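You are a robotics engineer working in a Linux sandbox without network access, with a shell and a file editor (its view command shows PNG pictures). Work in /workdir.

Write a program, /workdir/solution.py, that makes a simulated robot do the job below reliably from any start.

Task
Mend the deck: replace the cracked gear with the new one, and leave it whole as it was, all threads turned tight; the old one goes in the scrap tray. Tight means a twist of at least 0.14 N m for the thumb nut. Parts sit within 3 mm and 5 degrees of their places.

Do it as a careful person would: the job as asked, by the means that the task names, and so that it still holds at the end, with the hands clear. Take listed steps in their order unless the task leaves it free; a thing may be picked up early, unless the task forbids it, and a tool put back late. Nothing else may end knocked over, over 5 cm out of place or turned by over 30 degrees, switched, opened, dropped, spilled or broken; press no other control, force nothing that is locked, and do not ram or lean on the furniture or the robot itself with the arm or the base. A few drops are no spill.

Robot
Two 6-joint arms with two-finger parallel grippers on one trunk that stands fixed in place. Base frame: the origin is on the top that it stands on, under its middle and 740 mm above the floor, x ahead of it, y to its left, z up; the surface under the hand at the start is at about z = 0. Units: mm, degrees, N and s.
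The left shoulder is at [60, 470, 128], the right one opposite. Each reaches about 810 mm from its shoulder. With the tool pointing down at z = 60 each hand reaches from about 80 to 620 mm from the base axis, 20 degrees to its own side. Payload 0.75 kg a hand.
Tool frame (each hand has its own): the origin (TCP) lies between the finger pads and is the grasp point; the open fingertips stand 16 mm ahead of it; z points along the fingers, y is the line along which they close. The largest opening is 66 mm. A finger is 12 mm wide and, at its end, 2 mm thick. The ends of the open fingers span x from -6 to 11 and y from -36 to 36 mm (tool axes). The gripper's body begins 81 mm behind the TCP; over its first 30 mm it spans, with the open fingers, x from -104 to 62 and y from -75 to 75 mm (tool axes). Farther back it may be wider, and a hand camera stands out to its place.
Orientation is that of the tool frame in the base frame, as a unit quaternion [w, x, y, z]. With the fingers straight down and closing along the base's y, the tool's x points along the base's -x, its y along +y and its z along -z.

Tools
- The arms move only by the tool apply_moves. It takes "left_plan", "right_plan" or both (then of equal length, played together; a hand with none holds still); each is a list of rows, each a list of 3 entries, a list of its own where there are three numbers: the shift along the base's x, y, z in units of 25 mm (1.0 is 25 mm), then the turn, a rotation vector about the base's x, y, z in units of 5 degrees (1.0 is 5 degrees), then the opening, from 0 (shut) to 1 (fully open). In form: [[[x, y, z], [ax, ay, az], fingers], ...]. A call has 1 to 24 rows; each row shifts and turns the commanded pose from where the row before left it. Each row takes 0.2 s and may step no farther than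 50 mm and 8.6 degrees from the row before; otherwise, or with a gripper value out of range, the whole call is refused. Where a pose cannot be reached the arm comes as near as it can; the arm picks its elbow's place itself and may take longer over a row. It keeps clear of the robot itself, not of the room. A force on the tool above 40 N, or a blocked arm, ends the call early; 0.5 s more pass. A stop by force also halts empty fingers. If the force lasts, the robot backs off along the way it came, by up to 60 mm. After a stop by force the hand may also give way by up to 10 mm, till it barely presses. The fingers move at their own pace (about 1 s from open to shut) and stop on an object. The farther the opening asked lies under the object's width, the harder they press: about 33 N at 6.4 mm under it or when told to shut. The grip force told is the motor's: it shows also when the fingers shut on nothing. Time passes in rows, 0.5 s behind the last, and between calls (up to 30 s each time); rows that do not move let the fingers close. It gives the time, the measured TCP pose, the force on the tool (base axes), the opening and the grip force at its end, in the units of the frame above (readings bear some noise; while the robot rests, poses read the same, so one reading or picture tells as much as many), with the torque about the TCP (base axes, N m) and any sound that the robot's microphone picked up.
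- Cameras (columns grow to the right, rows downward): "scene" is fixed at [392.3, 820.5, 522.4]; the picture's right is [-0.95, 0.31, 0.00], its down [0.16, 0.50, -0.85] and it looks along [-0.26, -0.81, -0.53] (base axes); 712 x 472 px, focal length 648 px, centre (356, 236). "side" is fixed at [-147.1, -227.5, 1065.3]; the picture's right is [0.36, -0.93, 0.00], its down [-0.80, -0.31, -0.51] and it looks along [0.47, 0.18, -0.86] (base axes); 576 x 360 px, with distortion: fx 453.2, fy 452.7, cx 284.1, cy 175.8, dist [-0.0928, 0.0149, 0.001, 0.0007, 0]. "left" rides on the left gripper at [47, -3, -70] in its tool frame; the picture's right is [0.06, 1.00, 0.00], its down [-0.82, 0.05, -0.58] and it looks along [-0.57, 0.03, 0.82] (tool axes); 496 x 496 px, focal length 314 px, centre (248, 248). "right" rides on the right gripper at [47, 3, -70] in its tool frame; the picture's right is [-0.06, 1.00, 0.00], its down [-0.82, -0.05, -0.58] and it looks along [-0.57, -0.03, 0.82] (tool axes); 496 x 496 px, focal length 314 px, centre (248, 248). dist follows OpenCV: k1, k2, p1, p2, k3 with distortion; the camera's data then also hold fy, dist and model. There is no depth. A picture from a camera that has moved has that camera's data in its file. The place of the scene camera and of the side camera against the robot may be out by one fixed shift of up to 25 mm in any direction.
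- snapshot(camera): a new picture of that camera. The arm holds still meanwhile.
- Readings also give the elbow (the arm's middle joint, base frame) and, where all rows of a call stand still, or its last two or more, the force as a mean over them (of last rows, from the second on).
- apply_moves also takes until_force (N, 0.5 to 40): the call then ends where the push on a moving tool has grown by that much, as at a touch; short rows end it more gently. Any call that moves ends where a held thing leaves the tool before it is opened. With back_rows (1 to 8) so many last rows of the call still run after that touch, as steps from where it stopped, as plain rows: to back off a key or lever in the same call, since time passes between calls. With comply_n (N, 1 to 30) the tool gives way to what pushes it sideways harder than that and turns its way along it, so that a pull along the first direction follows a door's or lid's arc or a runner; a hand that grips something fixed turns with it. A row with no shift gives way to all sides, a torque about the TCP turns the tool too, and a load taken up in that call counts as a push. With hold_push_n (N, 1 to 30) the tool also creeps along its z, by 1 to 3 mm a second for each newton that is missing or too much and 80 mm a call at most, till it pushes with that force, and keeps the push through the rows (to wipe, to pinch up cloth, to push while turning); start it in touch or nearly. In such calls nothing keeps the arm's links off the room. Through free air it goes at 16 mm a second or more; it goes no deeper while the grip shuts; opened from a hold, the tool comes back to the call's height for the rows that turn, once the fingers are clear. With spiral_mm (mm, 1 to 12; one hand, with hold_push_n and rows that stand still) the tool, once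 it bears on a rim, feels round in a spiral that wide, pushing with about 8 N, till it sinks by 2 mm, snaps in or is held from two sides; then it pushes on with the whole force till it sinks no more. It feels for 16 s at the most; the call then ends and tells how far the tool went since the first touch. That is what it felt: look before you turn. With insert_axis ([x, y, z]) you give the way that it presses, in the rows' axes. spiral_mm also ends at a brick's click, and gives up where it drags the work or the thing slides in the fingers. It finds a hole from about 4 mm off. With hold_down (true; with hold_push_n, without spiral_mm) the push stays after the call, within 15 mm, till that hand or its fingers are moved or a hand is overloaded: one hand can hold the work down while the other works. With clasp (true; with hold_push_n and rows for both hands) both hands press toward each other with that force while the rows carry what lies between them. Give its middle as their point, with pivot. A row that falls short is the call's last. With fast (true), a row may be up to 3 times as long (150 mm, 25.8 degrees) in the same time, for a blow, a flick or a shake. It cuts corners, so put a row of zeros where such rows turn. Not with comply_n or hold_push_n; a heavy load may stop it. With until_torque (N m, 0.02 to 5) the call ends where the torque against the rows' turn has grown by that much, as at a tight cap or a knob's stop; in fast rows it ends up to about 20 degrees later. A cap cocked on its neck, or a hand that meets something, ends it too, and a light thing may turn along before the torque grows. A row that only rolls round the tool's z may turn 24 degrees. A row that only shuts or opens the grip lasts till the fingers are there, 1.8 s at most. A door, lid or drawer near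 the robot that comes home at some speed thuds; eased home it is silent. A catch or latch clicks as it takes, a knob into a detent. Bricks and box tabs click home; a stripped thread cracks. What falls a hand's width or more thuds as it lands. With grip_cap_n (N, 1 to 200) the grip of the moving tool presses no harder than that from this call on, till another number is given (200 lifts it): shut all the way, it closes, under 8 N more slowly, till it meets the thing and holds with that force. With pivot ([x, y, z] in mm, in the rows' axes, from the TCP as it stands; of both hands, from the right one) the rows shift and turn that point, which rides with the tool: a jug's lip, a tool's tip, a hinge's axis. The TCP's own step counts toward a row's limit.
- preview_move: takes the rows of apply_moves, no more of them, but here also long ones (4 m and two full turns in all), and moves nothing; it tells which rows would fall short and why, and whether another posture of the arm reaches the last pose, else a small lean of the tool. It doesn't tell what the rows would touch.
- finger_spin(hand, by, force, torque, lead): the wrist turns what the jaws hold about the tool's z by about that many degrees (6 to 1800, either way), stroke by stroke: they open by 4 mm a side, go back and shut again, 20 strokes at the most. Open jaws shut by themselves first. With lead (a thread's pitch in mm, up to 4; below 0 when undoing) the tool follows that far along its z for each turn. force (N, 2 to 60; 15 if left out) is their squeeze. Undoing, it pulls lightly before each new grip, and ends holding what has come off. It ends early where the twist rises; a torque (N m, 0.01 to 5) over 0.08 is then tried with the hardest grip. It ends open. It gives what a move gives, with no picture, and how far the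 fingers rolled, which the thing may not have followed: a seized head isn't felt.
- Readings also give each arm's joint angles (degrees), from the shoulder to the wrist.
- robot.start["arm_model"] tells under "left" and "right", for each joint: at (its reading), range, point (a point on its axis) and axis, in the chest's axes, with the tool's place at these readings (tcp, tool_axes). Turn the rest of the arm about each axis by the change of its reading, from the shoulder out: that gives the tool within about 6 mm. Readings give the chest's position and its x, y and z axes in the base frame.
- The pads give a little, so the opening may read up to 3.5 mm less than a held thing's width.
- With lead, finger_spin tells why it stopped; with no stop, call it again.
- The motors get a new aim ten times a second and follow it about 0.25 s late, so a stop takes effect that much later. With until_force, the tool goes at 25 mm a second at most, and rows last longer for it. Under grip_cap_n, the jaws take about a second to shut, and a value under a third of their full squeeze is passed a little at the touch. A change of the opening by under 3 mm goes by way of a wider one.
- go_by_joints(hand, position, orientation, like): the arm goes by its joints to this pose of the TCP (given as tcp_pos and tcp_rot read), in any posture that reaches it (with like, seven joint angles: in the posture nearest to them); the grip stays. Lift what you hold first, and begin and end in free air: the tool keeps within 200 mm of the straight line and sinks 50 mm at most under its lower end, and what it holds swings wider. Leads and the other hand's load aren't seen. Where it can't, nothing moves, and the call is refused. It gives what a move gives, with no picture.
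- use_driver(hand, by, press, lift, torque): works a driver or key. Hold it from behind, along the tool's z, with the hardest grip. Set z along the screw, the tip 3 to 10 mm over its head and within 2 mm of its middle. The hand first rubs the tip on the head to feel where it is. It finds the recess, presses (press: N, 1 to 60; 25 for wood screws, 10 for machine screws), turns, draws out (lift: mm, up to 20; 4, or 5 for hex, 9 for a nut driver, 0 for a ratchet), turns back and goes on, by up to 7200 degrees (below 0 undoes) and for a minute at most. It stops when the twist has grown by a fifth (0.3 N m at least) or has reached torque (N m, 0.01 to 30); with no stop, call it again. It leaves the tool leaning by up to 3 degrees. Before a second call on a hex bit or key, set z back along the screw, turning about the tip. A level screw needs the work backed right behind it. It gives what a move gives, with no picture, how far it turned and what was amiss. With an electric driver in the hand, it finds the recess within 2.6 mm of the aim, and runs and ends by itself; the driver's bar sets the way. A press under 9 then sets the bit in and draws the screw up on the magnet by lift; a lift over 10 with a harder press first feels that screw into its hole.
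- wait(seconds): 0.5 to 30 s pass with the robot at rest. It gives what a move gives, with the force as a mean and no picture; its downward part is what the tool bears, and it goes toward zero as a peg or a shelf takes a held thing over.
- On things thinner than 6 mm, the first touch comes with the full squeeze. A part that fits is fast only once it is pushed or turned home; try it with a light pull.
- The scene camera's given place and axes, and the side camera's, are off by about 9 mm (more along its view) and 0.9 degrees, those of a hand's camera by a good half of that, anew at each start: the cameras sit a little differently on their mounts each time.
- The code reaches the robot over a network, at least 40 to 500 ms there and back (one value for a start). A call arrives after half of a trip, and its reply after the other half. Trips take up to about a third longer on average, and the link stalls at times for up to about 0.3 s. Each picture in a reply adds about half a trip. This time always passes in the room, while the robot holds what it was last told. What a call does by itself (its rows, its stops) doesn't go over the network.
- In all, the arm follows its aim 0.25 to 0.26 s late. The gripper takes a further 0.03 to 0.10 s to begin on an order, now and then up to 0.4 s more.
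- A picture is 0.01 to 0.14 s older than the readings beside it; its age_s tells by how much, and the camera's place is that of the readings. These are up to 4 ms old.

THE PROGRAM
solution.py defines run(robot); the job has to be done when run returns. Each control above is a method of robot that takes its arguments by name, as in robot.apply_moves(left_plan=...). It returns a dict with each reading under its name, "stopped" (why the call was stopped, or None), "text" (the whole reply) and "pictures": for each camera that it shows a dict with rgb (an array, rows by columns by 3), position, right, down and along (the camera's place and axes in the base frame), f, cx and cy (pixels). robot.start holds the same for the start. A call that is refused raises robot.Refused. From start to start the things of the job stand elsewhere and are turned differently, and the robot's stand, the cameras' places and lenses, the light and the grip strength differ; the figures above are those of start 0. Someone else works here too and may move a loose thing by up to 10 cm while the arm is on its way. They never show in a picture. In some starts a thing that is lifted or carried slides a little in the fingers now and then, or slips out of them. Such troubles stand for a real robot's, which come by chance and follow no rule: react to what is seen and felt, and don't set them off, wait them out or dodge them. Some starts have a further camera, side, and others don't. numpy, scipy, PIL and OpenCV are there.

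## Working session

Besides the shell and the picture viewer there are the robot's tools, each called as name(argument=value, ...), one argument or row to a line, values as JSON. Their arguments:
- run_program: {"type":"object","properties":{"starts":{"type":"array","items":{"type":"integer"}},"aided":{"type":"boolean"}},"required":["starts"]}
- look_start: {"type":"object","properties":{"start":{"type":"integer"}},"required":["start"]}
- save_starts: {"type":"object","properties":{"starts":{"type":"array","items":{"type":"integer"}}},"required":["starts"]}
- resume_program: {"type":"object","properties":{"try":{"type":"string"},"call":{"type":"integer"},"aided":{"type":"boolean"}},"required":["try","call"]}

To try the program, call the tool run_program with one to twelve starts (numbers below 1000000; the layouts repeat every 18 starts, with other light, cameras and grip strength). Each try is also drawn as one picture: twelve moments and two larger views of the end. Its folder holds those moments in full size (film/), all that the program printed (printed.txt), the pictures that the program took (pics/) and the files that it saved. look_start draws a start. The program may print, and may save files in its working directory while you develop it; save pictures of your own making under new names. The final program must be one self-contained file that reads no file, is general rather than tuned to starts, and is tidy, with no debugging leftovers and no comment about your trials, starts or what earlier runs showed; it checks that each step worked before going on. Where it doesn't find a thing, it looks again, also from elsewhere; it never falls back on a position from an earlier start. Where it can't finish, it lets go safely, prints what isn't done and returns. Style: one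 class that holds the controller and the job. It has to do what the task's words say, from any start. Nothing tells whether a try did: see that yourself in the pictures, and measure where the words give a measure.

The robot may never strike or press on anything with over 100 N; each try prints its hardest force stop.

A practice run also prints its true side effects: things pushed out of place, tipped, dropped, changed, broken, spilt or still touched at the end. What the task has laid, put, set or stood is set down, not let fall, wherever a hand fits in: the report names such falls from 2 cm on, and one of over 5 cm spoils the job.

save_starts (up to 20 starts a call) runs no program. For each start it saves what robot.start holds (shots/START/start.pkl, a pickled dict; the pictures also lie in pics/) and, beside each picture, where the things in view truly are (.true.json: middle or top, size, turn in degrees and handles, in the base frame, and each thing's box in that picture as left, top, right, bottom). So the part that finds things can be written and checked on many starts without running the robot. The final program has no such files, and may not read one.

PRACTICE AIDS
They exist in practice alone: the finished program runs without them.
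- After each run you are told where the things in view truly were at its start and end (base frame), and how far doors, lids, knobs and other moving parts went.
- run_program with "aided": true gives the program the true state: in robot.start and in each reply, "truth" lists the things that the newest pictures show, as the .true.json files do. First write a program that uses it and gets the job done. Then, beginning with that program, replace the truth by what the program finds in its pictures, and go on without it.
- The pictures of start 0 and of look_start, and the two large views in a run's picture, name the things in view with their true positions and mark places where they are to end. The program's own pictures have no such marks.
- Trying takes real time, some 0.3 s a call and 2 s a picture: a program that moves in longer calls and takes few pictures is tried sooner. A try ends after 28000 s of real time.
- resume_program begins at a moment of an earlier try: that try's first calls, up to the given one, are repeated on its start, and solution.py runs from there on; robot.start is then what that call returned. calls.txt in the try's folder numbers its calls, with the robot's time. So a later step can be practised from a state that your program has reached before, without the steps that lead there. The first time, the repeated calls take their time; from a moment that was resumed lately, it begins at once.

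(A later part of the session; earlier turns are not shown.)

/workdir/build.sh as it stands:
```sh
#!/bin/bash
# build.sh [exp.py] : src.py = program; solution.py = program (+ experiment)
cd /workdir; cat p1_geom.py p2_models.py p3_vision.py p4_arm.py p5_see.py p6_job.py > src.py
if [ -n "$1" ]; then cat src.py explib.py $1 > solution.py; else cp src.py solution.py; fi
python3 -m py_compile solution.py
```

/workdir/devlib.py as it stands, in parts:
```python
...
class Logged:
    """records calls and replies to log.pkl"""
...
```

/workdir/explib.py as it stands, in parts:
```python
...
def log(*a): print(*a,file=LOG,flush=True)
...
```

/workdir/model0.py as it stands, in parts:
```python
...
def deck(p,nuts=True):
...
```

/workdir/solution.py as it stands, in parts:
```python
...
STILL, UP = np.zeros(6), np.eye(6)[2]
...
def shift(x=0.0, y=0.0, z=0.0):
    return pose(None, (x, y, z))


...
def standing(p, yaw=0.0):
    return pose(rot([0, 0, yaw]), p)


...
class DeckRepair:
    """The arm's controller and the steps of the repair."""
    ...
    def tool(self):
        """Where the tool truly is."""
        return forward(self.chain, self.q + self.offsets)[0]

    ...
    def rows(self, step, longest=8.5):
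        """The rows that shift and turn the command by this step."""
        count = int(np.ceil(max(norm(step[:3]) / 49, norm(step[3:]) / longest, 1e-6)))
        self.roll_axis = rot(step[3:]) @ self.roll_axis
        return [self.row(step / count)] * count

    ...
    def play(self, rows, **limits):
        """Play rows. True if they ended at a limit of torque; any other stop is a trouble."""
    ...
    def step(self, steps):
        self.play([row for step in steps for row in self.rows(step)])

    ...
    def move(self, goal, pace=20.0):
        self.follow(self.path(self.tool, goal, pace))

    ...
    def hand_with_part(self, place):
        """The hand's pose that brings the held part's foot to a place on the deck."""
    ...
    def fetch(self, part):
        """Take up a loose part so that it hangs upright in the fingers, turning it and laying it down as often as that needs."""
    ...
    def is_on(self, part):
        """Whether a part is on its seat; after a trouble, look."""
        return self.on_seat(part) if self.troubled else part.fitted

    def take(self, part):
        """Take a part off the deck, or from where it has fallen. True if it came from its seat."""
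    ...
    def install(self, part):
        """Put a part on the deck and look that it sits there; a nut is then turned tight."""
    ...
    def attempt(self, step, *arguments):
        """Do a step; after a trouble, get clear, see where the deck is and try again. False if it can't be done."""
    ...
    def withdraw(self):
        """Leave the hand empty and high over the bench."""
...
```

```bash
cd /workdir && cat p5_see.py
```

```text
    # ------------------------------------------------------------ seeing

    def look(self):
        """A picture of the hand's camera, with the joint angles and the camera's true pose."""
        picture = self.robot.snapshot(camera=self.side)["pictures"][self.side]
        view = make_view(picture)
        self.q = view.q = inverse(self.chain, camera_pose(picture) @ inv(self.given_mount), self.q)
        view.opening = float(self.read("gripper_width"))
        self.place_view(view)
        return view

    def place_view(self, view):
        tool = forward(self.chain, view.q + self.offsets)[0]
        view.camera = tool @ self.mount
        view.hidden = view.fingers = finger_shadow(view, tool)
        if self.held:
            view.hidden = view.fingers | shape_shadow(view, tool @ self.in_hand, self.held.shape, 6)

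    def measure_mount(self, view):
        """Fit the fingers' outline; gives the camera's pose on the hand and the fit's quality."""
        view = changed(view, camera=np.eye(4), hidden=np.zeros_like(view.hidden))
        rows = finger_edges(view.opening)
        rows[:, :3], rows[:, 3:6] = apply(inv(self.given_mount), rows[:, :3]), rows[:, 3:6] @ self.given_mount[:3, :3]
        guesses = shifts(range(-12, 13), range(-12, 13), range(-26, 27, 2))
        found = fit([view], guesses[contrast(view, rows, guesses, 3).argmax()], lambda eye: rows, (8, 6, 3, 2), (0.4, 0.4, 0.4, 4, 4, 8))
        return self.given_mount @ inv(found.pose), found.quality

    def learn_mat(self, views):
        tints = np.vstack([chroma(view.image)[~view.hidden & (view.image[..., 1] > 50)][::7] for view in views])
        self.mat = np.median(tints[(tints[:, 0] < -0.12) & (tints[:, 1] < 0)], axis=0)

    def is_mat(self, image):
        return (norm(chroma(image) - self.mat, axis=-1) < 0.11) & (image[..., 1] > 30)

    def has_tint(self, image, tint):
        tints = chroma(image) - self.mat
        return ((tints > tint[0]) & (tints < tint[1])).all(-1)

    def map_bench(self, view):
        """Which cells of the map this picture shows, and which of them as bare mat."""
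        image, seen = from_above(view, MAP_X, MAP_Y, 0)
        return seen, seen & self.is_mat(image)

    def note_bench(self, view, around):
        """Bring the map up to date near a place."""
        seen, mat = self.map_bench(view)
        self.clear = np.where(seen & (norm(MAP - around[:2, 3], axis=2) < 80), mat, self.clear)

    def deck_shape(self):
        return DECK + [solid for part in self.parts if part.fitted for solid in moved(part.shape, part.seat[0, 3], part.seat[2, 3])]

    def seek_deck(self, view):
        """Search a whole picture for the deck; the best fit, or None."""
        xs, ys = (view.camera[k, 3] + np.arange(-450, 451, 3.0) for k in (0, 1))
        image, seen = from_above(view, xs, ys, PLATE_Z)
        mat = self.is_mat(image) & seen
        if mat.sum() < 500:
            return None
        dark = seen & (image.max(2) < 0.65 * np.median(image[mat][:, 1]))
        matness, darkness = (seen * (2.0 * mask - 1) for mask in (mat, dark))
        grid, guesses = square_grid(135, 3.0), []
        for yaw in range(0, 360, 8):
            x, y = grid @ unit(yaw)[:2], grid @ unit(yaw + 90)[:2]
            out = np.maximum(np.abs(x) - 85, np.abs(y - 14) - 62)
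            reels, bare = np.hypot(np.abs(x) - 21, y - 30) < 15, (out < -8) & (y < -22)
            score = (share(matness, (out > 8) & (out < 24)) - share(matness, out < -3)
                     + (share(darkness, reels) - share(darkness, bare)) / 2)
            i, j = np.unravel_index(score.argmax(), score.shape)
            guesses.append((score[i, j], standing([xs[i], ys[j], 0], yaw)))
        best = max((fit_shape([view], guess, self.deck_shape(), (16, 12, 8, 6, 4, 3, 2, 2), (4, 4, 8, 15, 15, 15))
                    for _, guess in sorted(guesses, key=lambda guess: -guess[0])[:5]), key=lambda found: found.quality)
        return best if best.quality > 0.6 and best.count > 100 else None

    def fit_deck(self, view, slack=1.0):
        """Fit the deck near its last place; slack widens how far its tilt and height may differ."""
        best = None
        for reaches, turn, slide in (((4, 3, 2, 2), 0.5, 2), ((12, 8, 5, 3, 2, 2), 2, 6), ((30, 20, 12, 8, 5, 3, 2, 2), 4, 12)):
            found = fit_shape([view], self.deck, self.deck_shape(), reaches, (0.1 * slack, 0.1 * slack, turn, slide, slide, 0.25 * slack))
            if best is None or found.quality > best.quality:
                best = found
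            if best.quality > 0.8:
                break
        return best

    def calibrate(self, sightings, mount):
        """Find the joints' offsets and the camera's tilt that best explain these fits of the deck."""
        first = sightings[0][1].pose
        middle = shift(z=45)
        spread = np.r_[0.01, 1.5, 1.5, 2.5, 2.5, 2.5, 0.3, 0.3, 0.3, 0.2, 0.2, 0.3]
        about_tips = inv(mount) @ shift(z=10)

        def unpack(v):
            deck = standing([*(first[:2, 3] + v[12:14]), 0], heading(first[:3, 0]) + v[14])
            return v[:6], mount @ about_tips @ nudge(v[6:12]) @ inv(about_tips), deck

        def misses(v):
            offsets, camera, deck = unpack(v)
            rows = [gap(deck @ middle, forward(self.chain, view.q + offsets)[0] @ camera @ inv(view.camera) @ found.pose @ middle)
                    / np.hypot(np.roll(found.error, 3) * 2, np.repeat([0.3, 0.15], 3)) for view, found in sightings]
            return np.r_[np.ravel(rows), v[:12] / spread]

        solved = minimise(misses, np.zeros(15))
        self.offsets, self.mount, self.deck = unpack(solved)
        return np.sqrt(np.mean(misses(solved) ** 2))

    def spots(self, view, part, near=None, reach=380):
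        """Where a picture shows something of a part's tint and size on the mat: scores and rough poses, the best first."""
        body = part.shape[0]
        cell = float(np.clip(body.size / 10, 1.5 if reach < 200 else 2.0, 2.5 if part is self.bridge else 4.0))
        xs, ys = ((view.camera if near is None else near)[k, 3] + np.arange(-reach, reach, cell) for k in (0, 1))
        image, seen = from_above(changed(view, hidden=view.hidden | shape_shadow(view, self.deck, DECK[:2], 1)), xs, ys, body.z1)
        seen &= np.hypot(xs[:, None] - view.camera[0, 3], ys - view.camera[1, 3]) < 1.4 * view.camera[2, 3]
        like, mat = seen & self.has_tint(image, part.tint), seen & self.is_mat(image)
        grid, spots = square_grid(body.size + 12, cell), []
        for yaw in (0,) if part.round else range(0, 180, 6):
            out = outside(body, yaw, grid)
            within, around = out < -1, (out > 3) & (out < 11)
            seen_within, seen_around = (np.maximum(share(seen, zone), 0.6) for zone in (within, around))
            score = share(like, within) / seen_within * share(mat, around) / seen_around * (1 - share(like, around) / seen_around)
            for _ in range(4 if part.round else 1):
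                i, j = np.unravel_index(score.argmax(), score.shape)
                spots.append((score[i, j], standing([xs[i], ys[j], 0], yaw)))
                score[np.hypot(xs[:, None] - xs[i], ys - ys[j]) < 20] = 0
        return sorted((spot for spot in spots if spot[0] > 0.3 and not self.is_other(part, spot[1])), key=lambda spot: -spot[0])

    def seek_part(self, view, part, near=None, reach=380):
        """Search a picture for a thing that stands upright on the mat; the best fit, or None."""
        best = None
        for score, guess in self.spots(view, part, near, reach)[:3]:
            found = fit_shape([view], guess, part.shape, (8, 5, 3, 2), (0.2, 0.2, 5, 4, 4, 2))
            found.match = score * found.quality
            if score > 0.4 and found.quality > 0.7 and (not best or found.match > best.match):
                best = found
        return best

    def things_but(self, part):
        """The poses and shapes of the known things other than this part."""
        return [(self.deck, self.deck_shape())] + [(other.pose, TRAY_WALLS if other is self.tray else other.shape) for other in self.parts
                                                   if other is not part and other.pose is not None]

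    def evidence(self, views, part, xs, ys, zs):
        """For each point of a grid: how clearly the pictures show edges of twelve headings, and the inside of this part."""
        sums, count = 0, 0
        for view in views:
            view = changed(view, image=cv2.GaussianBlur(view.image, (0, 0), view.f / view.camera[2, 3]))
            image, seen = (np.stack(layers, 2) for layers in zip(*(from_above(view, xs, ys, z) for z in zs)))
            sums = sums + seen * np.concatenate([edge_volumes(image), [np.float32(0.3) * self.has_tint(image, part.tint)]])
            count = count + seen.astype(np.float32)
        volumes = sums / np.maximum(count, 3)
        volumes[-1] -= depth_in(self.things_but(part), np.stack(np.meshgrid(xs, ys, zs, indexing="ij"), -1)) > 0.5
        return volumes

    def rough_poses(self, views, part, place, reach):
        """Try a part in every posture at every point of a grid round a place; the likeliest poses, few of them alike."""
        middle = middle_of(part.shape)
        shape = moved(part.shape, 0, -middle[2, 3])
        rim = np.ceil((shape[0].size + 8) / VOXEL).astype(int)
        corner, size = np.r_[place[:2] - reach, -3], (np.array([2 * reach, 2 * reach, 72]) / VOXEL).astype(int)
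        volumes = self.evidence(views, part, *(corner[k] + VOXEL[k] * np.arange(-rim[k], size[k] + rim[k]) for k in range(3)))
        volumes, inner, peaks = np.ascontiguousarray(volumes.transpose(0, 3, 1, 2)), points_in(shape, [0.5], max(5, shape[0].size / 6)), []

        def mean(kinds, points):
            return sum(volumes[kind, k:k + size[2], i:i + size[0], j:j + size[1]]
                       for kind, (i, j, k) in zip(kinds, np.round(points / VOXEL).astype(int) + rim)) / len(points)

        for R in all_turns(part):
            rows = shape_edges(shape, 1000 * R[2])
            rows = rows[np.abs(rows[:, 3:6] @ R[2]) < 0.85]
            rows = rows[::max(1, len(rows) // 36)]
            headings = np.round(heading(R @ rows[:, 3:6].T) / 15).astype(int) % 12
            score = mean(headings, rows[:, :3] @ R.T) + mean([-1] * len(inner), inner @ R.T)
            for _ in range(3):
                k, i, j = np.unravel_index(score.argmax(), score.shape)
                peaks.append((score[k, i, j], pose(R, corner + VOXEL * (i, j, k))))
                score[:, max(i - 7, 0):i + 8, max(j - 7, 0):j + 8] = -9
        chosen = []
        for _, T in sorted(peaks, key=lambda peak: -peak[0]):
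            near = [other for other in chosen if norm(other[:3, 3] - T[:3, 3]) < 15]
            if len(chosen) < 30 and len(near) < 8 and all(other[:3, 2] @ T[:3, 2] < 0.85 for other in near):
                chosen.append(T)
        return [T @ inv(middle) for T in chosen]

    def judge(self, views, part, guess):
        """Fit a part freely; its merit tells how well its edges and its tint show, and whether something bears it."""
        found = fit_shape(views, guess, part.shape, (5, 3, 2, 2), (12, 8, 3, 3, 3, 3), guess @ middle_of(part.shape))
        counts = np.zeros((2, 2))
        for view in views:
            like, within, around = (self.has_tint(view.image, part.tint), *(shape_shadow(view, found.pose, part.shape, k) for k in (0, 5)))
            counts += [[(zone & like).sum(), zone.sum()] for zone in (within & ~view.hidden, around & ~within & ~view.hidden)]
        within, around = counts[:, 0] / np.maximum(counts[:, 1], 1)
        surface, core = apply(found.pose, surface_of(part.shape)), apply(found.pose, points_in(part.shape, [0.5]))
        things, rest = self.things_but(part), at_rest(part, found.pose)
        sunk = depth_in(things, surface)
        found.merit = (found.quality - 0.3 * (1 - within) - 0.15 * around - np.mean(depth_in(things, core) > 1)
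                       - np.interp(sunk.max(), (-7, -1, 1.5, 7), (0.25, 0, 0, 0.4)))
        alone = (sunk[surface[:, 2] > 5] < -3).all()
        if norm(gap(found.pose, rest)[3:]) < (16 if alone else 5):
            found.pose = rest
        elif alone:
            found.merit -= 0.12
        return found

    def best_pose(self, views, part, place, reach):
        """Search pictures for a part in any posture; at its likeliest places a round one is tried in each way that it can rest."""
        middle, places = middle_of(part.shape), []
        finds = [self.judge(views, part, guess) for guess in self.rough_poses(views, part, place, reach)]
        for found in sorted(finds, key=lambda found: -found.merit):
            centre = (found.pose @ middle)[:3, 3]
            if part.round and len(places) < 2 and all(norm(centre - other) > 15 for other in places):
                places.append(centre)
                finds += [self.judge(views, part, pose(R, centre) @ inv(middle)) for R in round_turns(part.tilts)]
        return max(finds, key=lambda found: found.merit)

    def is_other(self, part, T):
        """Whether a like thing is known to lie at this place."""
        return any(other is not part and other.name == part.name and other.pose is not None
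                   and norm(other.pose[:2, 3] - T[:2, 3]) < 15 for other in self.parts)

    def locate(self, view, part, guess, spread=(0.1, 0.1, 3, 4, 4, 0.5), least=0.55):
        """Fit a thing near a guess, from which it may differ by a spread in level axes; its pose, or None if it fits badly.

        The last trial also doubts the guess's height, and counts only if it fits clearly better.
        """
        best, least = None, least if tilt_of(guess) < 15 else 0.4
        for reaches, rise in (((4, 3, 2, 2), 0), ((10, 6, 4, 3, 2), 0), ((20, 14, 8, 5, 3, 2), 0), ((14, 10, 6, 4, 3, 2), 3)):
            found = fit_shape([view], guess, part.shape, reaches, (*spread[:5], max(spread[5], rise)), level(guess))
            if found.count > 8 and found.quality > least + 0.05 * rise:
                best, least = found.pose, found.quality
            if least > 0.7:
                break
        return best

    def place_deck(self, T):
        """Note the deck's new place; what lies on it has gone along."""
        for part in self.parts:
            if part.pose is not None and part.pose[2, 3] > PLATE_Z - 5:
                part.pose = level(T, 0) @ inv(self.deck) @ part.pose
        self.deck = level(T, 0)

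    def track_deck(self, view):
        """The deck's pose in this picture, which also becomes its known place; None if it isn't there."""
        found = self.fit_deck(view)
        if found.quality < 0.5 or found.count < 25:
            return None
        self.place_deck(found.pose)
        return found.pose

    def see_held(self, view):
        """Measure how the held part sits in the fingers. False if it isn't seen there.

        It is sought straight down the fingers, then along the pads too, then swung; a later find must be clearly better.
        """
        view, shape, pads = changed(view, camera=self.mount, hidden=view.fingers), self.held.shape, shift(z=TIP_AHEAD - 4)
        edges, best, least = shape_edges(shape, apply(inv(self.in_hand), self.mount[:3, 3])), None, 0.45
        for slips, swings in ([0], [0]), (np.arange(-7, 7.1, 0.5), [0]), ([0], range(-45, 46, 3)):
            slides, straight = shifts(slips, [0], np.arange(-5, 10, 0.5)), shape is GEAR and len(slips) == 1
            guesses = np.vstack([slides @ pads @ pose(rot([0, swing, 0])) @ inv(pads) @ self.in_hand for swing in swings])
            found = fit_shape([view], guesses[contrast(view, edges, guesses, 1.5).argmax()], shape, (4, 3, 2, 2),
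                              (0.3, 2, 0.5, 0.06 if straight else 2, 0.3, 3), pads)
            if found.quality > least:
                # Teeth tell little of a gear's distance: it is fitted as if it had slid straight down, and half of that is believed.
                back = (self.in_hand[2, 3] - found.pose[2, 3]) / 2 if straight else 0
                best, least = along_sight(found.pose, self.mount, back), found.quality + 0.15
            if least > 0.85:
                break
        if best is not None and shape is GEAR and tilt_of(FLIP @ best) < 12 and self.width == self.held.width:
            best = along_sight(best, self.mount, max(0, TIP_AHEAD + GEAR[0].z1 - best[2, 3]))   # the tips end at its disc
        self.in_hand = self.in_hand if best is None else best
        return best is not None
```

```bash
cd /workdir && cat p2_models.py p4_arm.py
```

```text
# ---------------------------------------------------------------- shapes of the things

# A tone weighs red, green and blue so that a shape is higher in it than what lies around it; ANY takes each change.
LIGHT = np.array([1.0, 1.0, 1.0]) / 3
DARK = -LIGHT
WARM = np.array([0.8, 0.2, -1.0])
RED = np.array([1.0, -1.0, 0.0])
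ANY = np.zeros(3)

# Tints: the least and the most log(red / green) and log(blue / green), counted from those of the mat.
NEUTRAL_TINT = (0.12, -0.03), (0.34, 0.25)
YELLOW_TINT = (0.2, -2.0), (0.8, -0.15)
RED_TINT = (0.6, -0.3), (3.0, 0.3)


def ring(x, y, radius, count):
    a = np.arange(count) * 2 * np.pi / count
    return np.c_[x + radius * np.cos(a), y + radius * np.sin(a)], np.cos(np.pi / count)


def slab(x0, x1, y0, y1, radius, counts):
    """A rectangle with round corners, its sides cut into so many pieces."""
    centres = np.array([(x1, y1), (x0, y1), (x0, y0), (x1, y0)]) + radius * np.array([(-1, -1), (1, -1), (1, 1), (-1, 1)])
    outline = []
    for k in range(4):
        a = np.radians(90 * k + np.linspace(0, 90, 4 if radius > 1 else 2))
        arc = radius * np.c_[np.cos(a), np.sin(a)]
        side = np.linspace(centres[k], centres[(k + 1) % 4], counts[k % 2] + 1)[1:-1]
        outline += [centres[k] + arc, side + arc[-1]]
    return np.vstack(outline), 1.0


def prism(shape, z0, z1, rim=None, crease=None, foot=None, opaque=True, weight=1.0, teeth=0.0):
    """An upright convex prism, with the tones of its top's outline, of the edges between faces in view and of its foot."""
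    corners, inset = shape
    side = np.roll(corners, -1, 0) - corners
    length = norm(side, axis=1)
    along = side / length[:, None]
    normal = np.c_[along[:, 1], -along[:, 0]]
    centre = corners.mean(0)
    middle = centre + (corners + side / 2 - centre) / inset
    return SimpleNamespace(corners=corners, middle=middle, along=along, normal=normal, length=length, z0=z0, z1=z1,
                           offset=(middle * normal).sum(1), tones=(rim, crease, foot), opaque=opaque, weight=weight,
                           teeth=teeth, centre=centre, size=norm(middle - centre, axis=1).max())


def hole(x, radius, z0, z1):
    return prism(ring(x, 0, radius, 12), z0, z1, ANY, ANY, ANY, opaque=False)


def moved(shape, x, z):
    """The same prisms shifted along x and z."""
    return [changed(solid, corners=solid.corners + [x, 0], middle=solid.middle + [x, 0], z0=solid.z0 + z, z1=solid.z1 + z,
                    centre=solid.centre + [x, 0], offset=solid.offset + x * solid.normal[:, 0]) for solid in shape]


# The deck's frame: origin on the bench under the gear's shaft, x along the bridge, y toward the reels.
STUD_X = 52.0
PLATE_Z, GEAR_Z, BRIDGE_Z, NUT_Z = 28.9, 33.0, 50.0, 59.0
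SHAFT_TOP, STUD_TOP = 54.0, 67.0
DECK = [
    prism(slab(-81.1, 81.1, -43.9, 72.15, 4, (36, 26)), 27, PLATE_Z, LIGHT, LIGHT),     # plate
    prism(slab(-85.2, 85.2, -48.0, 76.2, 6, (24, 18)), 2, 24.1, DARK),                  # case
    prism(slab(-75.9, -48.35, 22.4, 59.85, 0.05, (7, 9)), PLATE_Z, 30.6, WARM, WARM),   # circuit board
    prism(slab(51.5, 73.7, 34.4, 49.8, 0.05, (6, 4)), PLATE_Z, 40.45, DARK),            # counter
    prism(ring(30, 62.05, 6.2, 12), 31, 38.9, DARK),                                    # pinch roller
    prism(slab(-9, 9, 56, 68, 3, (1, 1)), PLATE_Z, 39),                                 # heads
    prism(slab(-32, -20, 57, 67, 3, (1, 1)), PLATE_Z, 38),
    prism(ring(18, -21, 5.75, 16), 31, 37.1, WARM),                                     # motor and its pulley
    prism(ring(18, -21, 13, 12), PLATE_Z, 30.5),
    *(prism(ring(x, 30.1, 15.95, 32), 33, 37.5, DARK, weight=0.2, teeth=2.3) for x in (-21.25, 21.25)),
    *(prism(ring(x, 30.1, 4.5, 8), 37.5, 49) for x in (-21.25, 21.25)),                 # reels
    *(prism(ring(x, y, 3.5, 8), PLATE_Z, 39) for x, y in ((-55, 52), (-69, 29), (-69, 52))),
    *(prism(ring(x, 0, 5, 8), PLATE_Z, BRIDGE_Z) for x in (-STUD_X, STUD_X)),           # pillars
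    *(prism(ring(x, 0, 2.5, 8), BRIDGE_Z, STUD_TOP) for x in (-STUD_X, STUD_X)),        # studs
    prism(ring(0, 0, 2, 8), PLATE_Z, SHAFT_TOP),                                        # shaft
]
NUT = [prism(ring(0, 0, 9.8, 32), 3.5, 12, ANY, ANY, ANY, teeth=0.8), prism(ring(0, 0, 5.6, 16), 0, 3.5, ANY, ANY, ANY, weight=0.6),
       hole(0, 2.6, 6, 12), hole(0, 3.4, 0, 3)]
BRIDGE = [prism(slab(-62, 62, -9, 9, 6, (20, 1)), 0, 9, ANY, None, ANY), hole(0, 2.3, 0, 9), hole(-STUD_X, 2.8, 0, 9), hole(STUD_X, 2.8, 0, 9)]
GEAR = [prism(ring(0, 0, 20.1, 40), 0, 5, ANY, None, ANY, teeth=2.3), prism(ring(0, 0, 7.5, 16), 5, 16, ANY, None, ANY, weight=0.5),
        hole(0, 2.2, 0, 16)]
TRAY = [prism(slab(-40, 40, -50, 50, 5, (14, 18)), 0, 20, RED)]
TRAY_FLOOR = 4.0
TRAY_WALLS = [prism(slab(*sides, 0.05, (1, 1)), 0, height) for *sides, height in (
    (-40, 40, -50, 50, TRAY_FLOOR), (-40, -36, -50, 50, 20), (36, 40, -50, 50, 20), (-40, 40, -50, -46, 20), (-40, 40, 46, 50, 20))]

FULL_OPENING = 66.0
TIP_AHEAD, PAD_X = 15.8, 2.0    # in the tool's frame: the z of the fingertips, and the x of the pads' middle

# Straight edges of a finger's outline in the tool's frame, y from its inner face: ends, samples.
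FINGER_EDGES = [((15.56, 17.63, -20), (8.28, 2, 15.82), 14),
                ((8.28, 0, 15.82), (-1.54, 0, 15.82), 6),
                ((-1.54, 0, 15.82), (-20, 5.18, -35), 20)]
FINGER_OUTLINE = [(15.6, 80, -20), (15.6, 17.6, -20), (8.3, 2, 15.8), (8.3, 0, 15.8), (-1.5, 0, 15.8), (-26, 6.8, -52), (-26, 80, -52)]


def hand_points(width):
    """Points of the hand as it opens round a thing of this width: on the fingers, the body, the camera and the wrist."""
    fingers = [(x, side * (width / 2 + room + share * min(2 + 0.44 * back, 20)), TIP_AHEAD - back)
               for back in (0, 3, 6, 10, 15, 21, 28, 36, 46, 58) for x in np.linspace(-1.5 - 0.36 * back, min(8.3 + 0.2 * back, 17), 5)
               for room, share in ((3, 0), (7, 0), (7, 0.5), (7, 1)) for side in (1, -1)]
    return np.vstack([fingers, *(shifts(*box)[:, :3, 3] for box in (
        (np.linspace(-104, 62, 7), np.linspace(-75, 75, 7), [-81]), ([35, 62], [-20, 0, 20], [-70]), ([-35, 35], [-35, 35], [-140, -200])))])
# ---------------------------------------------------------------- the job

JOINTS = [0, 1, 3, 4, 5, 6]
DEAD_BAND = np.array([0.06, 0.55, 0.28, 0.22, 0.05, 0.05])    # a joint's command leads it by this much
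SAG = np.array([0, 0.115, 0.063, 0, 0, 0])                    # and by this much more for each mm of lift per degree
STIFFNESS = np.array([0.8, 2.7, 3.8, 0.7, 1.7, 0.13])         # N m per degree
TOOL_LENGTH = 200.0
WRIST_REACH, STEADY_REACH = 596.0, 577.0                      # past the second, the stretched arm dips as it settles
WRIST_TURN = 160.0
TRAVEL_Z = 112.0

# The bench's map, and the places (distance and bearing from the shoulder) from which it is surveyed.
CELL = 4.0
MAP_X, MAP_Y = np.arange(-100, 700, CELL), np.arange(-300, 700, CELL)
MAP = np.dstack(np.meshgrid(MAP_X, MAP_Y, indexing="ij"))
SURVEY_Z = 320.0
SURVEY = [(150, 0), (140, -45), (130, -85), (330, -80), (440, -58), (340, -40)]
WIDE_SURVEY = [(160, 40)] + SURVEY

VOXEL = np.array([2.0, 2.0, 3.0])   # the grid on which a fallen part is sought

WORK_RADII = 162.0, 510.0   # between these distances from the shoulder the hand works well on the deck
LONGEST_SLIDE = 42.0        # how far the deck may end from its first place
CREEP = 18.0                # how far the work on the nuts may draw it toward the shoulder
LEANS = 40.0, 30.0, 45.0    # how far the hand may lean near the bench: sideways, with its camera up, with its camera down
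NUT_REST = 54, -30, 30      # where a nut waits on the deck's plate
LOOSE_NUT_Z = 63.8          # where a nut rests on its stud before the thread takes
STROKE, PITCH = 235.0, 0.8
SNUG, TIGHT = 0.09, 0.14
ATTEMPTS = 8

# The kinds of things. holds: ways to hold one, the usual one first, each as the middle of the hold with y along the
# closing line, the width there, and how far the fingertips pass that middle. tilts: how it can lie by itself.
NUT_KIND = dict(shape=NUT, round=True, tilts=(0, 45, 90, 180), holds=[(shift(z=7.75), 18.8, 7.05)])
GEAR_KIND = dict(shape=GEAR, round=True, tilts=(0, 139, 180), holds=[(shift(z=10.5), 13.7, 4.8), (shift(z=2.5), 39.5, 6.0)])
BY_FACES, BY_CORNERS = [(0, 17.3, 3.8), (90, 8.5, 1.0)], [(-26.6, 18.8, 4.0), (26.6, 18.8, 4.0)]   # roll, width and depth
BRIDGE_KIND = dict(shape=BRIDGE, round=False, tilts=(0, 90, 180),
                   holds=[(pose(rot([roll, 0, 0]), (x, 0, 4.5)), width, depth)
                          for ways in (BY_FACES, BY_CORNERS) for x in (0, -22, 22) for roll, width, depth in ways])


def deck_part(name, kind, tint, seat, entry, fitted=True):
    """A part of the deck.

    seat is its place on the deck, and entry the height at which its foot meets the pin that leads it there.
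    pose tells where it lies loose; while that isn't known, leads are the places where it may be.
    along is the way its x axis pointed when it was last held.
    """
    middle, width, depth = kind["holds"][0]
    return SimpleNamespace(name=name, tint=tint, seat=seat, entry=entry, fitted=fitted, pose=None, leads=[], along=unit(0),
                           width=width, grip_z=middle[2, 3] - depth + TIP_AHEAD, **kind)


class DeckRepair:
    """The arm's controller and the steps of the repair."""

    def __init__(self, robot):
        self.robot = robot
        self.reading = robot.start
        self.mat = self.deck = self.deck_home = self.held = self.in_hand = self.width = None
        self.clear, self.troubled = np.zeros(MAP.shape[:2], bool), False
        self.nuts = [deck_part("thumb nut", NUT_KIND, YELLOW_TINT, shift(x, 0, NUT_Z), STUD_TOP) for x in (-STUD_X, STUD_X)]
        self.bridge = deck_part("bridge", BRIDGE_KIND, NEUTRAL_TINT, shift(z=BRIDGE_Z), STUD_TOP)
        self.old_gear = deck_part("cracked gear", GEAR_KIND, YELLOW_TINT, shift(z=GEAR_Z), SHAFT_TOP)
        self.new_gear = deck_part("new gear", GEAR_KIND, NEUTRAL_TINT, shift(z=GEAR_Z), SHAFT_TOP, fitted=False)
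        self.tray = SimpleNamespace(name="scrap tray", shape=TRAY, tint=RED_TINT, round=False, fitted=False, pose=None)
        self.parts = [*self.nuts, self.bridge, self.old_gear, self.new_gear, self.tray]

    # ------------------------------------------------------------ the arm

    def use(self, side):
        """Make this arm the one that all further moves and pictures refer to."""
        start = self.robot.start
        model, chest = start["arm_model"][side], np.round(start["chest position"])
        axes = np.array(model["axis"])[JOINTS]
        tool = pose(Rotation.from_matrix(np.transpose(model["tool_axes"])).as_matrix(), model["tcp"] + chest)
        self.chain = SimpleNamespace(axes=axes / norm(axes, axis=1)[:, None], at=np.array(model["at"])[JOINTS],
                                     points=np.array(model["point"])[JOINTS] + chest, tool=tool)
        self.side, self.shoulder = side, self.chain.points[1]
        self.given_mount = inv(tool) @ camera_pose(start["pictures"][side])
        self.mount = self.given_mount
        self.offsets, self.slack = np.zeros(6), np.zeros(6)
        self.opening, self.roll_axis = FULL_OPENING, -UP[:3]
        self.q = self.read_joints()

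    def read(self, name):
        return np.array(self.reading[f"{self.side}_{name}"], float)

    def read_joints(self):
        """The joint angles, refined by the finer reading of the tool's pose."""
        q = self.read("joint angles")[JOINTS]
        T, J = forward(self.chain, q)
        told = pose(Rotation.from_quat(np.roll(self.read("tcp_rot"), -1)).as_matrix(), self.read("tcp_pos"))
        weights = 1 / np.repeat([0.1, 0.06], 3) ** 2
        return q + np.linalg.solve(J.T @ (J * weights[:, None]) + np.eye(6) / 0.04 ** 2, J.T @ (weights * gap(T, told)))

    @property
    def tool(self):
        """Where the tool truly is."""
        return forward(self.chain, self.q + self.offsets)[0]

    def bearing(self, T):
        return heading(T[:2, 3] - self.shoulder[:2])

    def radius(self, T):
        return norm(T[:2, 3] - self.shoulder[:2])

    def within_reach(self, T, reach=WRIST_REACH):
        """The pose, leant away from the shoulder by as little as brings the wrist within reach."""
        axis = -unit(self.bearing(T) + 90)
        for angle in np.arange(0, 60, 0.2):
            leant = pose(rot(axis * angle) @ T[:3, :3], T[:3, 3])
            if norm(apply(leant, [0, 0, -TOOL_LENGTH]) - self.shoulder) <= reach:
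                break
        return leant

    def drawn_back(self, T):
        """The pose, brought within reach and drawn back along its fingers to the height of travel."""
        T = self.within_reach(T)
        return T @ shift(z=(TRAVEL_Z - T[2, 3]) / T[2, 2])

    def path(self, start, goal, pace):
        """Poses on the straight way to the goal, turning so that the wrist never passes its stop."""
        ends = []
        for T in (start, goal):
            yaw, lean = yaw_and_lean(T)
            ends.append(np.r_[T[:3, 3], self.bearing(T) + wrap(yaw - self.bearing(T)), lean])
        way = ends[1] - ends[0]
        count = int(max(1, np.ceil(norm(way[:3]) / pace), np.ceil(norm(way[3:]) / 7.8)))
        return [self.within_reach(hand_pose(v[:3], v[3], v[4:])) for v in np.linspace(*ends, count + 1)[1:]]

    def call(self, control, **arguments):
        start = self.tool[:3, 3]
        self.reading = getattr(self.robot, control)(**arguments)
        self.q = self.read_joints()
        if self.reading["stopped"] or self.fell_short:
            self.slack, self.roll_axis = np.zeros(6), self.command_for(self.q, 0)[:3, 2]
        if self.held and self.grips(self.width):
            self.held.along = (self.tool @ self.in_hand)[:3, 0]
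        elif self.held:
            part, self.held, back = self.held, None, start - self.tool[:3, 3]
            way = max(norm(back[:2]), 1)
            part.leads = [self.tool[:3, 3] + back * min(1, far / way) for far in np.arange(40, way + 40, 130)]
            raise RuntimeError(f"the {part.name} slipped out of the fingers")

    @property
    def fell_short(self):
        """Whether the last call ended early, at a pose that the arm couldn't take."""
        return "out of reach" in self.reading["text"]

    def grips(self, width):
        return abs(self.read("gripper_width") - width) < 3

    def row(self, step):
        return [(step[:3] / 25).tolist(), (step[3:] / 5).tolist(), self.opening / FULL_OPENING]

    def rows(self, step, longest=8.5):
        """The rows that shift and turn the command by this step."""
        count = int(np.ceil(max(norm(step[:3]) / 49, norm(step[3:]) / longest, 1e-6)))
        self.roll_axis = rot(step[3:]) @ self.roll_axis
        return [self.row(step / count)] * count

    def roll_rows(self, angle, longest=23.6):
        """The rows that turn the wrist alone; positive is anticlockwise as seen from above."""
        return self.rows(np.r_[0, 0, 0, -self.roll_axis * angle], longest)

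    def roll_back(self, angle, opening):
        """Open the fingers and undo a turn of the wrist; the tool's wobble on the way tells how to correct the turns' axis."""
        axis = self.tool[:3, 2]
        self.play(self.finger_rows(opening) + self.roll_rows(-angle))
        if abs(angle) > 90:
            cone = rot(-self.roll_axis * angle) - np.eye(3)
            aim = self.roll_axis + np.r_[np.linalg.solve(cone[:2, :2], (axis - self.tool[:3, 2])[:2]), 0] / 2
            self.roll_axis = aim / norm(aim)

    def finger_rows(self, opening):
        self.opening = opening
        return self.rows(STILL)

    def play(self, rows, **limits):
        """Play rows. True if they ended at a limit of torque; any other stop is a trouble."""
        for k in range(0, len(rows), 24):
            self.call("apply_moves", **{self.side + "_plan": rows[k:k + 24]}, **limits)
            stopped = self.reading["stopped"]
            if stopped and limits and "torque" in stopped:
                return True
            if stopped:
                raise RuntimeError(f"the arm was stopped ({stopped.split(';')[0]})")
            if self.fell_short:
                break
        return False

    def step(self, steps):
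        self.play([row for step in steps for row in self.rows(step)])

    def command_for(self, q, slack):
        """The commanded pose under which the soft joints come to rest at these angles."""
        return forward(self.chain, q + slack + SAG * forward(self.chain, q)[1][2])[0]

    def lean_on(self, force):
        """The command's step under which a tool that is held fast pushes with this force, and no other."""
        J = forward(self.chain, self.q)[1]
        return J @ (np.degrees(J[:3]).T @ force / 1000 / STIFFNESS)

    def ease(self):
        """Take back the force with which the tool bears on something."""
        self.step([self.lean_on(self.read("wrist_force")) / 3] * 3 + [STILL])

    def steps_along(self, poses):
        """The command's steps that lead the tool along these poses, and the joints' aims at the end."""
        q, slack = self.q, self.slack
        aims = [self.command_for(q, slack)]
        for T in poses:
            ahead = inverse(self.chain, T, q + self.offsets) - self.offsets
            slack = np.where(np.abs(ahead - q) > 0.03, np.sign(ahead - q) * DEAD_BAND, slack)
            q = ahead
            aims.append(self.command_for(q, slack))
        return [gap(a, b) for a, b in zip(aims, aims[1:])], q + slack

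    def follow(self, poses):
        """Send the tool along these poses; where it falls short of one, go on with the next."""
        for _ in range(3):
            steps, aims = self.steps_along(poses)
            self.step(steps + [STILL])
            if not self.fell_short:
                self.slack = np.clip(aims - self.q, -DEAD_BAND, DEAD_BAND)
                return
            poses = poses[np.argmin([norm(gap(self.tool, T)) for T in poses]) + 1:] or poses[-1:]

    def move(self, goal, pace=20.0):
        self.follow(self.path(self.tool, goal, pace))

    def way_over(self, goal, height, clear=TRAVEL_Z, pace=40.0):
        """The poses that lead straight up to a clear height, and on to a height above the goal."""
        start, poses = self.tool, []
        if start[2, 3] < clear - 4:
            poses = self.path(start, shift(z=clear - start[2, 3]) @ start, min(pace, 25))
        return poses + self.path(poses[-1] if poses else start, shift(z=height - goal[2, 3]) @ goal, pace)

    def travel(self, goal, height=TRAVEL_Z):
        self.follow(self.way_over(goal, height))

    def carry(self, goal):
        """Bring the held part over a pose of the hand; the shorter the way, the lower and the more slowly."""
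        way = norm(goal[:2, 3] - self.tool[:2, 3])
        height = STUD_TOP + 4 + min(way / 6, 24) + max(T[2, 3] - self.lowest(T) for T in (self.tool, goal))
        self.follow(self.way_over(goal, height, height, np.clip(way / 5, 8, 25)))

    def lowest(self, tool):
        """The height of the lowest point of the held part and of the fingertips, with the tool at this pose."""
        tips = shifts([-1.5, 8.3], np.array([-1, 1]) * (self.width / 2 + 7), [TIP_AHEAD])[:, :3, 3]
        return min(apply(tool @ self.in_hand, surface_of(self.held.shape))[:, 2].min(), apply(tool, tips)[:, 2].min() - 0.6)

    def can_reach(self, goal):
        """Whether the hand gets to this pose, and a little nearer to the shoulder, without meeting the robot."""
        way = self.way_over(goal, TRAVEL_Z)
        poses = way[::-5][::-1] + [self.within_reach(shift(*unit(self.bearing(goal)) * -k) @ goal) for k in (0, 5)]
        rows = [self.row(step) for step in self.steps_along(poses)[0]]
        return "fall short" not in self.robot.preview_move(**{self.side + "_plan": rows})["text"]

    def settle(self, goal, across=0.5, height=1.0, turn=0.8):
        """Close in on a pose from above, by small hops that always load the joints the same way."""
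        goal = self.within_reach(goal)
        for k in range(12):
            miss = gap(self.tool, goal)
            if max(norm(miss[:2]) / across, abs(miss[2]) / height, norm(miss[3:5]) / 0.8, abs(miss[5]) / turn) < 1 + k ** 2 / 80:
                return
            self.step([miss * (0.8 if k < 2 else 0.6) + 8 * UP, STILL, -4 * UP, -4 * UP, STILL])
        raise RuntimeError("the hand didn't get to its place")

    def set_fingers(self, opening):
        self.play(self.finger_rows(min(opening, FULL_OPENING)))

    @property
    def push(self):
        """How hard the tool presses down."""
        return self.read("wrist_force")[2]

    @property
    def twist(self):
        """How hard the tool twists clockwise, as seen from above."""
        return -self.read("wrist_torque") @ self.tool[:3, 2]
```

```bash
cd /workdir && cat > exp19.py <<'EOF'
def run(robot):
    j=DeckRepair(Logged(robot)); rng=np.random.default_rng(int(abs(sum(robot.start['left_tcp_pos'])*10+robot.start['pictures']['left']['rgb'].sum()%1000)))
    first,second=j.nuts
    for step,*a in [(j.prepare,),(j.make_room,),(j.remove,first),(j.remove,second),(j.remove,j.bridge),(j.scrap,),(j.install,j.new_gear)]:
        if not j.attempt(step,*a): print('setup failed',step.__name__); return
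    todo=[0]
    def cycle():
        if todo[0]:
            if j.is_on(j.bridge): j.take(j.bridge)
            else: j.fetch(j.bridge)
            todo[0]=0
            place=j.deck@standing([rng.uniform(-25,25),rng.uniform(-25,35),rng.uniform(75,100)],rng.uniform(-15,15))
            goal=j.hand_with_part(place); j.move(shift(z=goal[2,3]-j.tool[2,3]+3)@j.tool,8); j.move(goal,15)
            v=np.r_[rng.normal(0,6,2),0,0,0,0]
            j.opening=j.width+8; log('FORCED DROP'); j.slack=np.zeros(6); j.play(j.rows(v)*3+j.rows(STILL)*3)
        j.install(j.bridge)
    for k in range(CYCLES):
        todo[0]=1; t=j.reading['time']
        ok=j.attempt(cycle)
        print('cycle',k,ok,'%.0f s'%(j.reading['time']-t))
        if not ok: break
    j.withdraw()
CYCLES=4
EOF
./build.sh exp19.py
```

```text
(no output)
```

run_program(
  starts=[137,39,44,52],
  aided=true,
)

```text
start 137: the program ran to its end; ended at 1786 s after 717 calls; force stops 0; side effects: none; picture: runs/049_start137/film.png
truly, at the start (base frame, mm): tape deck middle [265.0, 154.0, 34.0], turned -49.0 degrees; reel hub middle [263.0, 180.0, 41.0], turned -49.0 degrees; reel hub middle [291.0, 148.0, 41.0], turned -49.0 degrees; gear middle [225.0, -2.0, 8.0], turned 52.0 degrees; gear bridge middle [255.0, 144.0, 55.0], turned -49.0 degrees; thumb nut middle [221.0, 184.0, 65.0], turned -49.0 degrees; thumb nut middle [289.0, 105.0, 65.0], turned -49.0 degrees; cracked gear middle [255.0, 144.0, 41.0], turned -49.0 degrees; scrap tray top [353.0, -130.0, 4.0], turned -135.0 degrees; leaflet middle [565.0, -455.0, 133.0], turned -90.0 degrees; switch board middle [296.0, -435.0, 6.0], turned -87.0 degrees; keypad case middle [296.0, -560.0, 13.0], turned -90.0 degrees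; top frame middle [296.0, -315.0, 13.0], turned -92.0 degrees; scrap tray middle [353.0, -130.0, 10.0], turned -135.0 degrees
truly, at the end (base frame, mm): tape deck middle [262.0, 160.0, 34.0], turned -50.0 degrees; reel hub middle [261.0, 187.0, 41.0], turned -49.0 degrees; reel hub middle [288.0, 154.0, 41.0], turned -49.0 degrees; gear middle [251.0, 151.0, 41.0], turned 157.0 degrees; gear bridge middle [251.0, 151.0, 55.0], turned -50.0 degrees; thumb nut middle [192.0, 172.0, 36.0], turned 138.0 degrees; thumb nut middle [262.0, 91.0, 36.0], turned 129.0 degrees; cracked gear middle [348.0, -125.0, 12.0], turned -154.0 degrees; scrap tray top [354.0, -131.0, 4.0], turned -135.0 degrees; leaflet middle [565.0, -455.0, 133.0], turned -90.0 degrees; switch board middle [296.0, -435.0, 6.0], turned -87.0 degrees; keypad case middle [296.0, -560.0, 13.0], turned -90.0 degrees; top frame middle [296.0, -315.0, 13.0], turned -92.0 degrees; leaflet middle [548.0, -13.0, 133.0], turned -90.0 degrees; scrap tray middle [354.0, -131.0, 10.0], turned -135.0 degrees
Trouble: the bridge slipped out of the fingers.
cycle 0 True 129 s
Trouble: the bridge slipped out of the fingers.
Trouble: the hand didn't get to its place.
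cycle 1 True 718 s
Trouble: the bridge slipped out of the fingers.
cycle 2 True 132 s
Trouble: the bridge slipped out of the fingers.
Trouble: the bridge slipped out of the fingers.
cycle 3 True 357 s

start 39: the program ran to its end; ended at 1430 s after 758 calls; force stops 0; side effects: none; picture: runs/049_start39/film.png
truly, at the start (base frame, mm): tape deck middle [198.0, 75.0, 34.0], turned -108.0 degrees; reel hub middle [220.0, 90.0, 41.0], turned -108.0 degrees; reel hub middle [206.0, 50.0, 41.0], turned -108.0 degrees; gear middle [403.0, 110.0, 8.0], turned 114.0 degrees; gear bridge middle [185.0, 80.0, 55.0], turned -108.0 degrees; thumb nut middle [201.0, 129.0, 65.0], turned -108.0 degrees; thumb nut middle [168.0, 30.0, 65.0], turned -108.0 degrees; cracked gear middle [185.0, 80.0, 41.0], turned -108.0 degrees; scrap tray top [392.0, -32.0, 4.0], turned 3.0 degrees; scrap tray middle [392.0, -32.0, 10.0], turned 3.0 degrees; leaflet middle [602.0, 61.0, 133.0], turned -98.0 degrees; top frame middle [346.0, -265.0, 13.0], turned -92.0 degrees; switch board middle [346.0, -385.0, 6.0], turned -87.0 degrees
truly, at the end (base frame, mm): tape deck middle [197.0, 78.0, 34.0], turned -109.0 degrees; reel hub middle [219.0, 92.0, 41.0], turned -154.0 degrees; reel hub middle [205.0, 52.0, 41.0], turned -122.0 degrees; gear middle [184.0, 82.0, 41.0], turned 121.0 degrees; gear bridge middle [184.0, 82.0, 55.0], turned -109.0 degrees; thumb nut middle [170.0, 144.0, 36.0], turned 71.0 degrees; thumb nut middle [136.0, 43.0, 36.0], turned 71.0 degrees; cracked gear middle [392.0, -32.0, 12.0], turned -161.0 degrees; scrap tray top [393.0, -32.0, 4.0], turned 3.0 degrees; scrap tray middle [393.0, -32.0, 10.0], turned 3.0 degrees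; keypad case middle [346.0, -510.0, 13.0], turned -90.0 degrees; switch board middle [346.0, -385.0, 6.0], turned -87.0 degrees; top frame middle [346.0, -265.0, 13.0], turned -92.0 degrees; leaflet middle [615.0, -405.0, 133.0], turned -90.0 degrees; leaflet middle [602.0, 61.0, 133.0], turned -98.0 degrees
Trouble: the bridge slipped out of the fingers.
Trouble: the fingers missed the bridge.
Trouble: the fingers missed the bridge.
Trouble: the fingers missed the bridge.
Trouble: the fingers missed the bridge.
cycle 0 True 444 s
Trouble: the bridge slipped out of the fingers.
Trouble: the bridge slipped out of the fingers.
cycle 1 True 286 s
Trouble: the bridge slipped out of the fingers.
cycle 2 True 144 s
Trouble: the bridge slipped out of the fingers.
cycle 3 True 129 s

start 44: the program ran to its end; ended at 2283 s after 806 calls; force stops 0; side effects: none; picture: runs/049_start44/film.png
truly, at the start (base frame, mm): tape deck middle [291.0, 120.0, 34.0], turned -139.0 degrees; reel hub middle [318.0, 122.0, 41.0], turned -139.0 degrees; reel hub middle [286.0, 94.0, 41.0], turned -139.0 degrees; gear middle [444.0, 166.0, 8.0], turned 31.0 degrees; gear bridge middle [282.0, 131.0, 55.0], turned -139.0 degrees; thumb nut middle [321.0, 165.0, 65.0], turned -139.0 degrees; thumb nut middle [243.0, 96.0, 65.0], turned -139.0 degrees; cracked gear middle [282.0, 131.0, 41.0], turned -139.0 degrees; scrap tray top [335.0, -122.0, 4.0], turned -107.0 degrees; scrap tray middle [335.0, -122.0, 10.0], turned -107.0 degrees; leaflet middle [603.0, 68.0, 133.0], turned -88.0 degrees; top frame middle [346.0, -265.0, 13.0], turned -92.0 degrees; switch board middle [346.0, -385.0, 6.0], turned -87.0 degrees
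truly, at the end (base frame, mm): tape deck middle [290.0, 124.0, 34.0], turned -138.0 degrees; reel hub middle [317.0, 126.0, 41.0], turned -138.0 degrees; reel hub middle [285.0, 97.0, 41.0], turned -138.0 degrees; gear middle [281.0, 134.0, 41.0], turned 79.0 degrees; gear bridge middle [281.0, 133.0, 55.0], turned -138.0 degrees; thumb nut middle [299.0, 191.0, 36.0], turned 41.0 degrees; thumb nut middle [216.0, 121.0, 36.0], turned 43.0 degrees; cracked gear middle [333.0, -122.0, 12.0], turned -155.0 degrees; scrap tray top [336.0, -123.0, 4.0], turned -107.0 degrees; keypad case middle [346.0, -510.0, 13.0], turned -90.0 degrees; switch board middle [346.0, -385.0, 6.0], turned -87.0 degrees; scrap tray middle [336.0, -123.0, 10.0], turned -107.0 degrees; leaflet middle [603.0, 68.0, 133.0], turned -88.0 degrees; top frame middle [346.0, -265.0, 13.0], turned -92.0 degrees; leaflet middle [615.0, -405.0, 133.0], turned -90.0 degrees
Trouble: the bridge slipped out of the fingers.
Trouble: the bridge slipped out of the fingers.
cycle 0 True 965 s
Trouble: the bridge slipped out of the fingers.
cycle 1 True 183 s
Trouble: the bridge slipped out of the fingers.
cycle 2 True 522 s
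Trouble: the bridge slipped out of the fingers.
cycle 3 True 141 s

start 52: the program ran to its end; ended at 1534 s after 651 calls; force stops 0; side effects: none; picture: runs/049_start52/film.png
truly, at the start (base frame, mm): tape deck middle [215.0, 57.0, 34.0], turned -97.0 degrees; reel hub middle [234.0, 76.0, 41.0], turned -97.0 degrees; reel hub middle [229.0, 34.0, 41.0], turned -97.0 degrees; gear middle [475.0, 52.0, 8.0], turned -112.0 degrees; gear bridge middle [201.0, 59.0, 55.0], turned -97.0 degrees; thumb nut middle [208.0, 111.0, 65.0], turned -97.0 degrees; thumb nut middle [195.0, 7.0, 65.0], turned -97.0 degrees; cracked gear middle [201.0, 59.0, 41.0], turned -97.0 degrees; scrap tray top [402.0, -35.0, 4.0], turned -95.0 degrees; scrap tray middle [402.0, -35.0, 10.0], turned -95.0 degrees; top frame middle [346.0, -265.0, 13.0], turned -92.0 degrees; leaflet middle [619.0, 125.0, 133.0], turned -89.0 degrees; switch board middle [346.0, -385.0, 6.0], turned -87.0 degrees
truly, at the end (base frame, mm): tape deck middle [215.0, 58.0, 34.0], turned -97.0 degrees; reel hub middle [234.0, 77.0, 41.0], turned -97.0 degrees; reel hub middle [229.0, 35.0, 41.0], turned -100.0 degrees; gear middle [201.0, 60.0, 41.0], turned 56.0 degrees; gear bridge middle [202.0, 59.0, 55.0], turned 83.0 degrees; thumb nut middle [177.0, 117.0, 36.0], turned 82.0 degrees; thumb nut middle [163.0, 11.0, 36.0], turned 79.0 degrees; cracked gear middle [404.0, -34.0, 12.0], turned -146.0 degrees; scrap tray top [403.0, -35.0, 4.0], turned -95.0 degrees; scrap tray middle [403.0, -35.0, 10.0], turned -95.0 degrees; keypad case middle [346.0, -510.0, 13.0], turned -90.0 degrees; switch board middle [346.0, -385.0, 6.0], turned -87.0 degrees; top frame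 middle [346.0, -265.0, 13.0], turned -92.0 degrees; leaflet middle [615.0, -405.0, 133.0], turned -90.0 degrees; leaflet middle [619.0, 125.0, 133.0], turned -89.0 degrees
Trouble: the bridge slipped out of the fingers.
cycle 0 True 169 s
Trouble: the bridge slipped out of the fingers.
cycle 1 True 490 s
Trouble: the bridge slipped out of the fingers.
cycle 2 True 230 s
Trouble: the bridge slipped out of the fingers.
cycle 3 True 198 s
```

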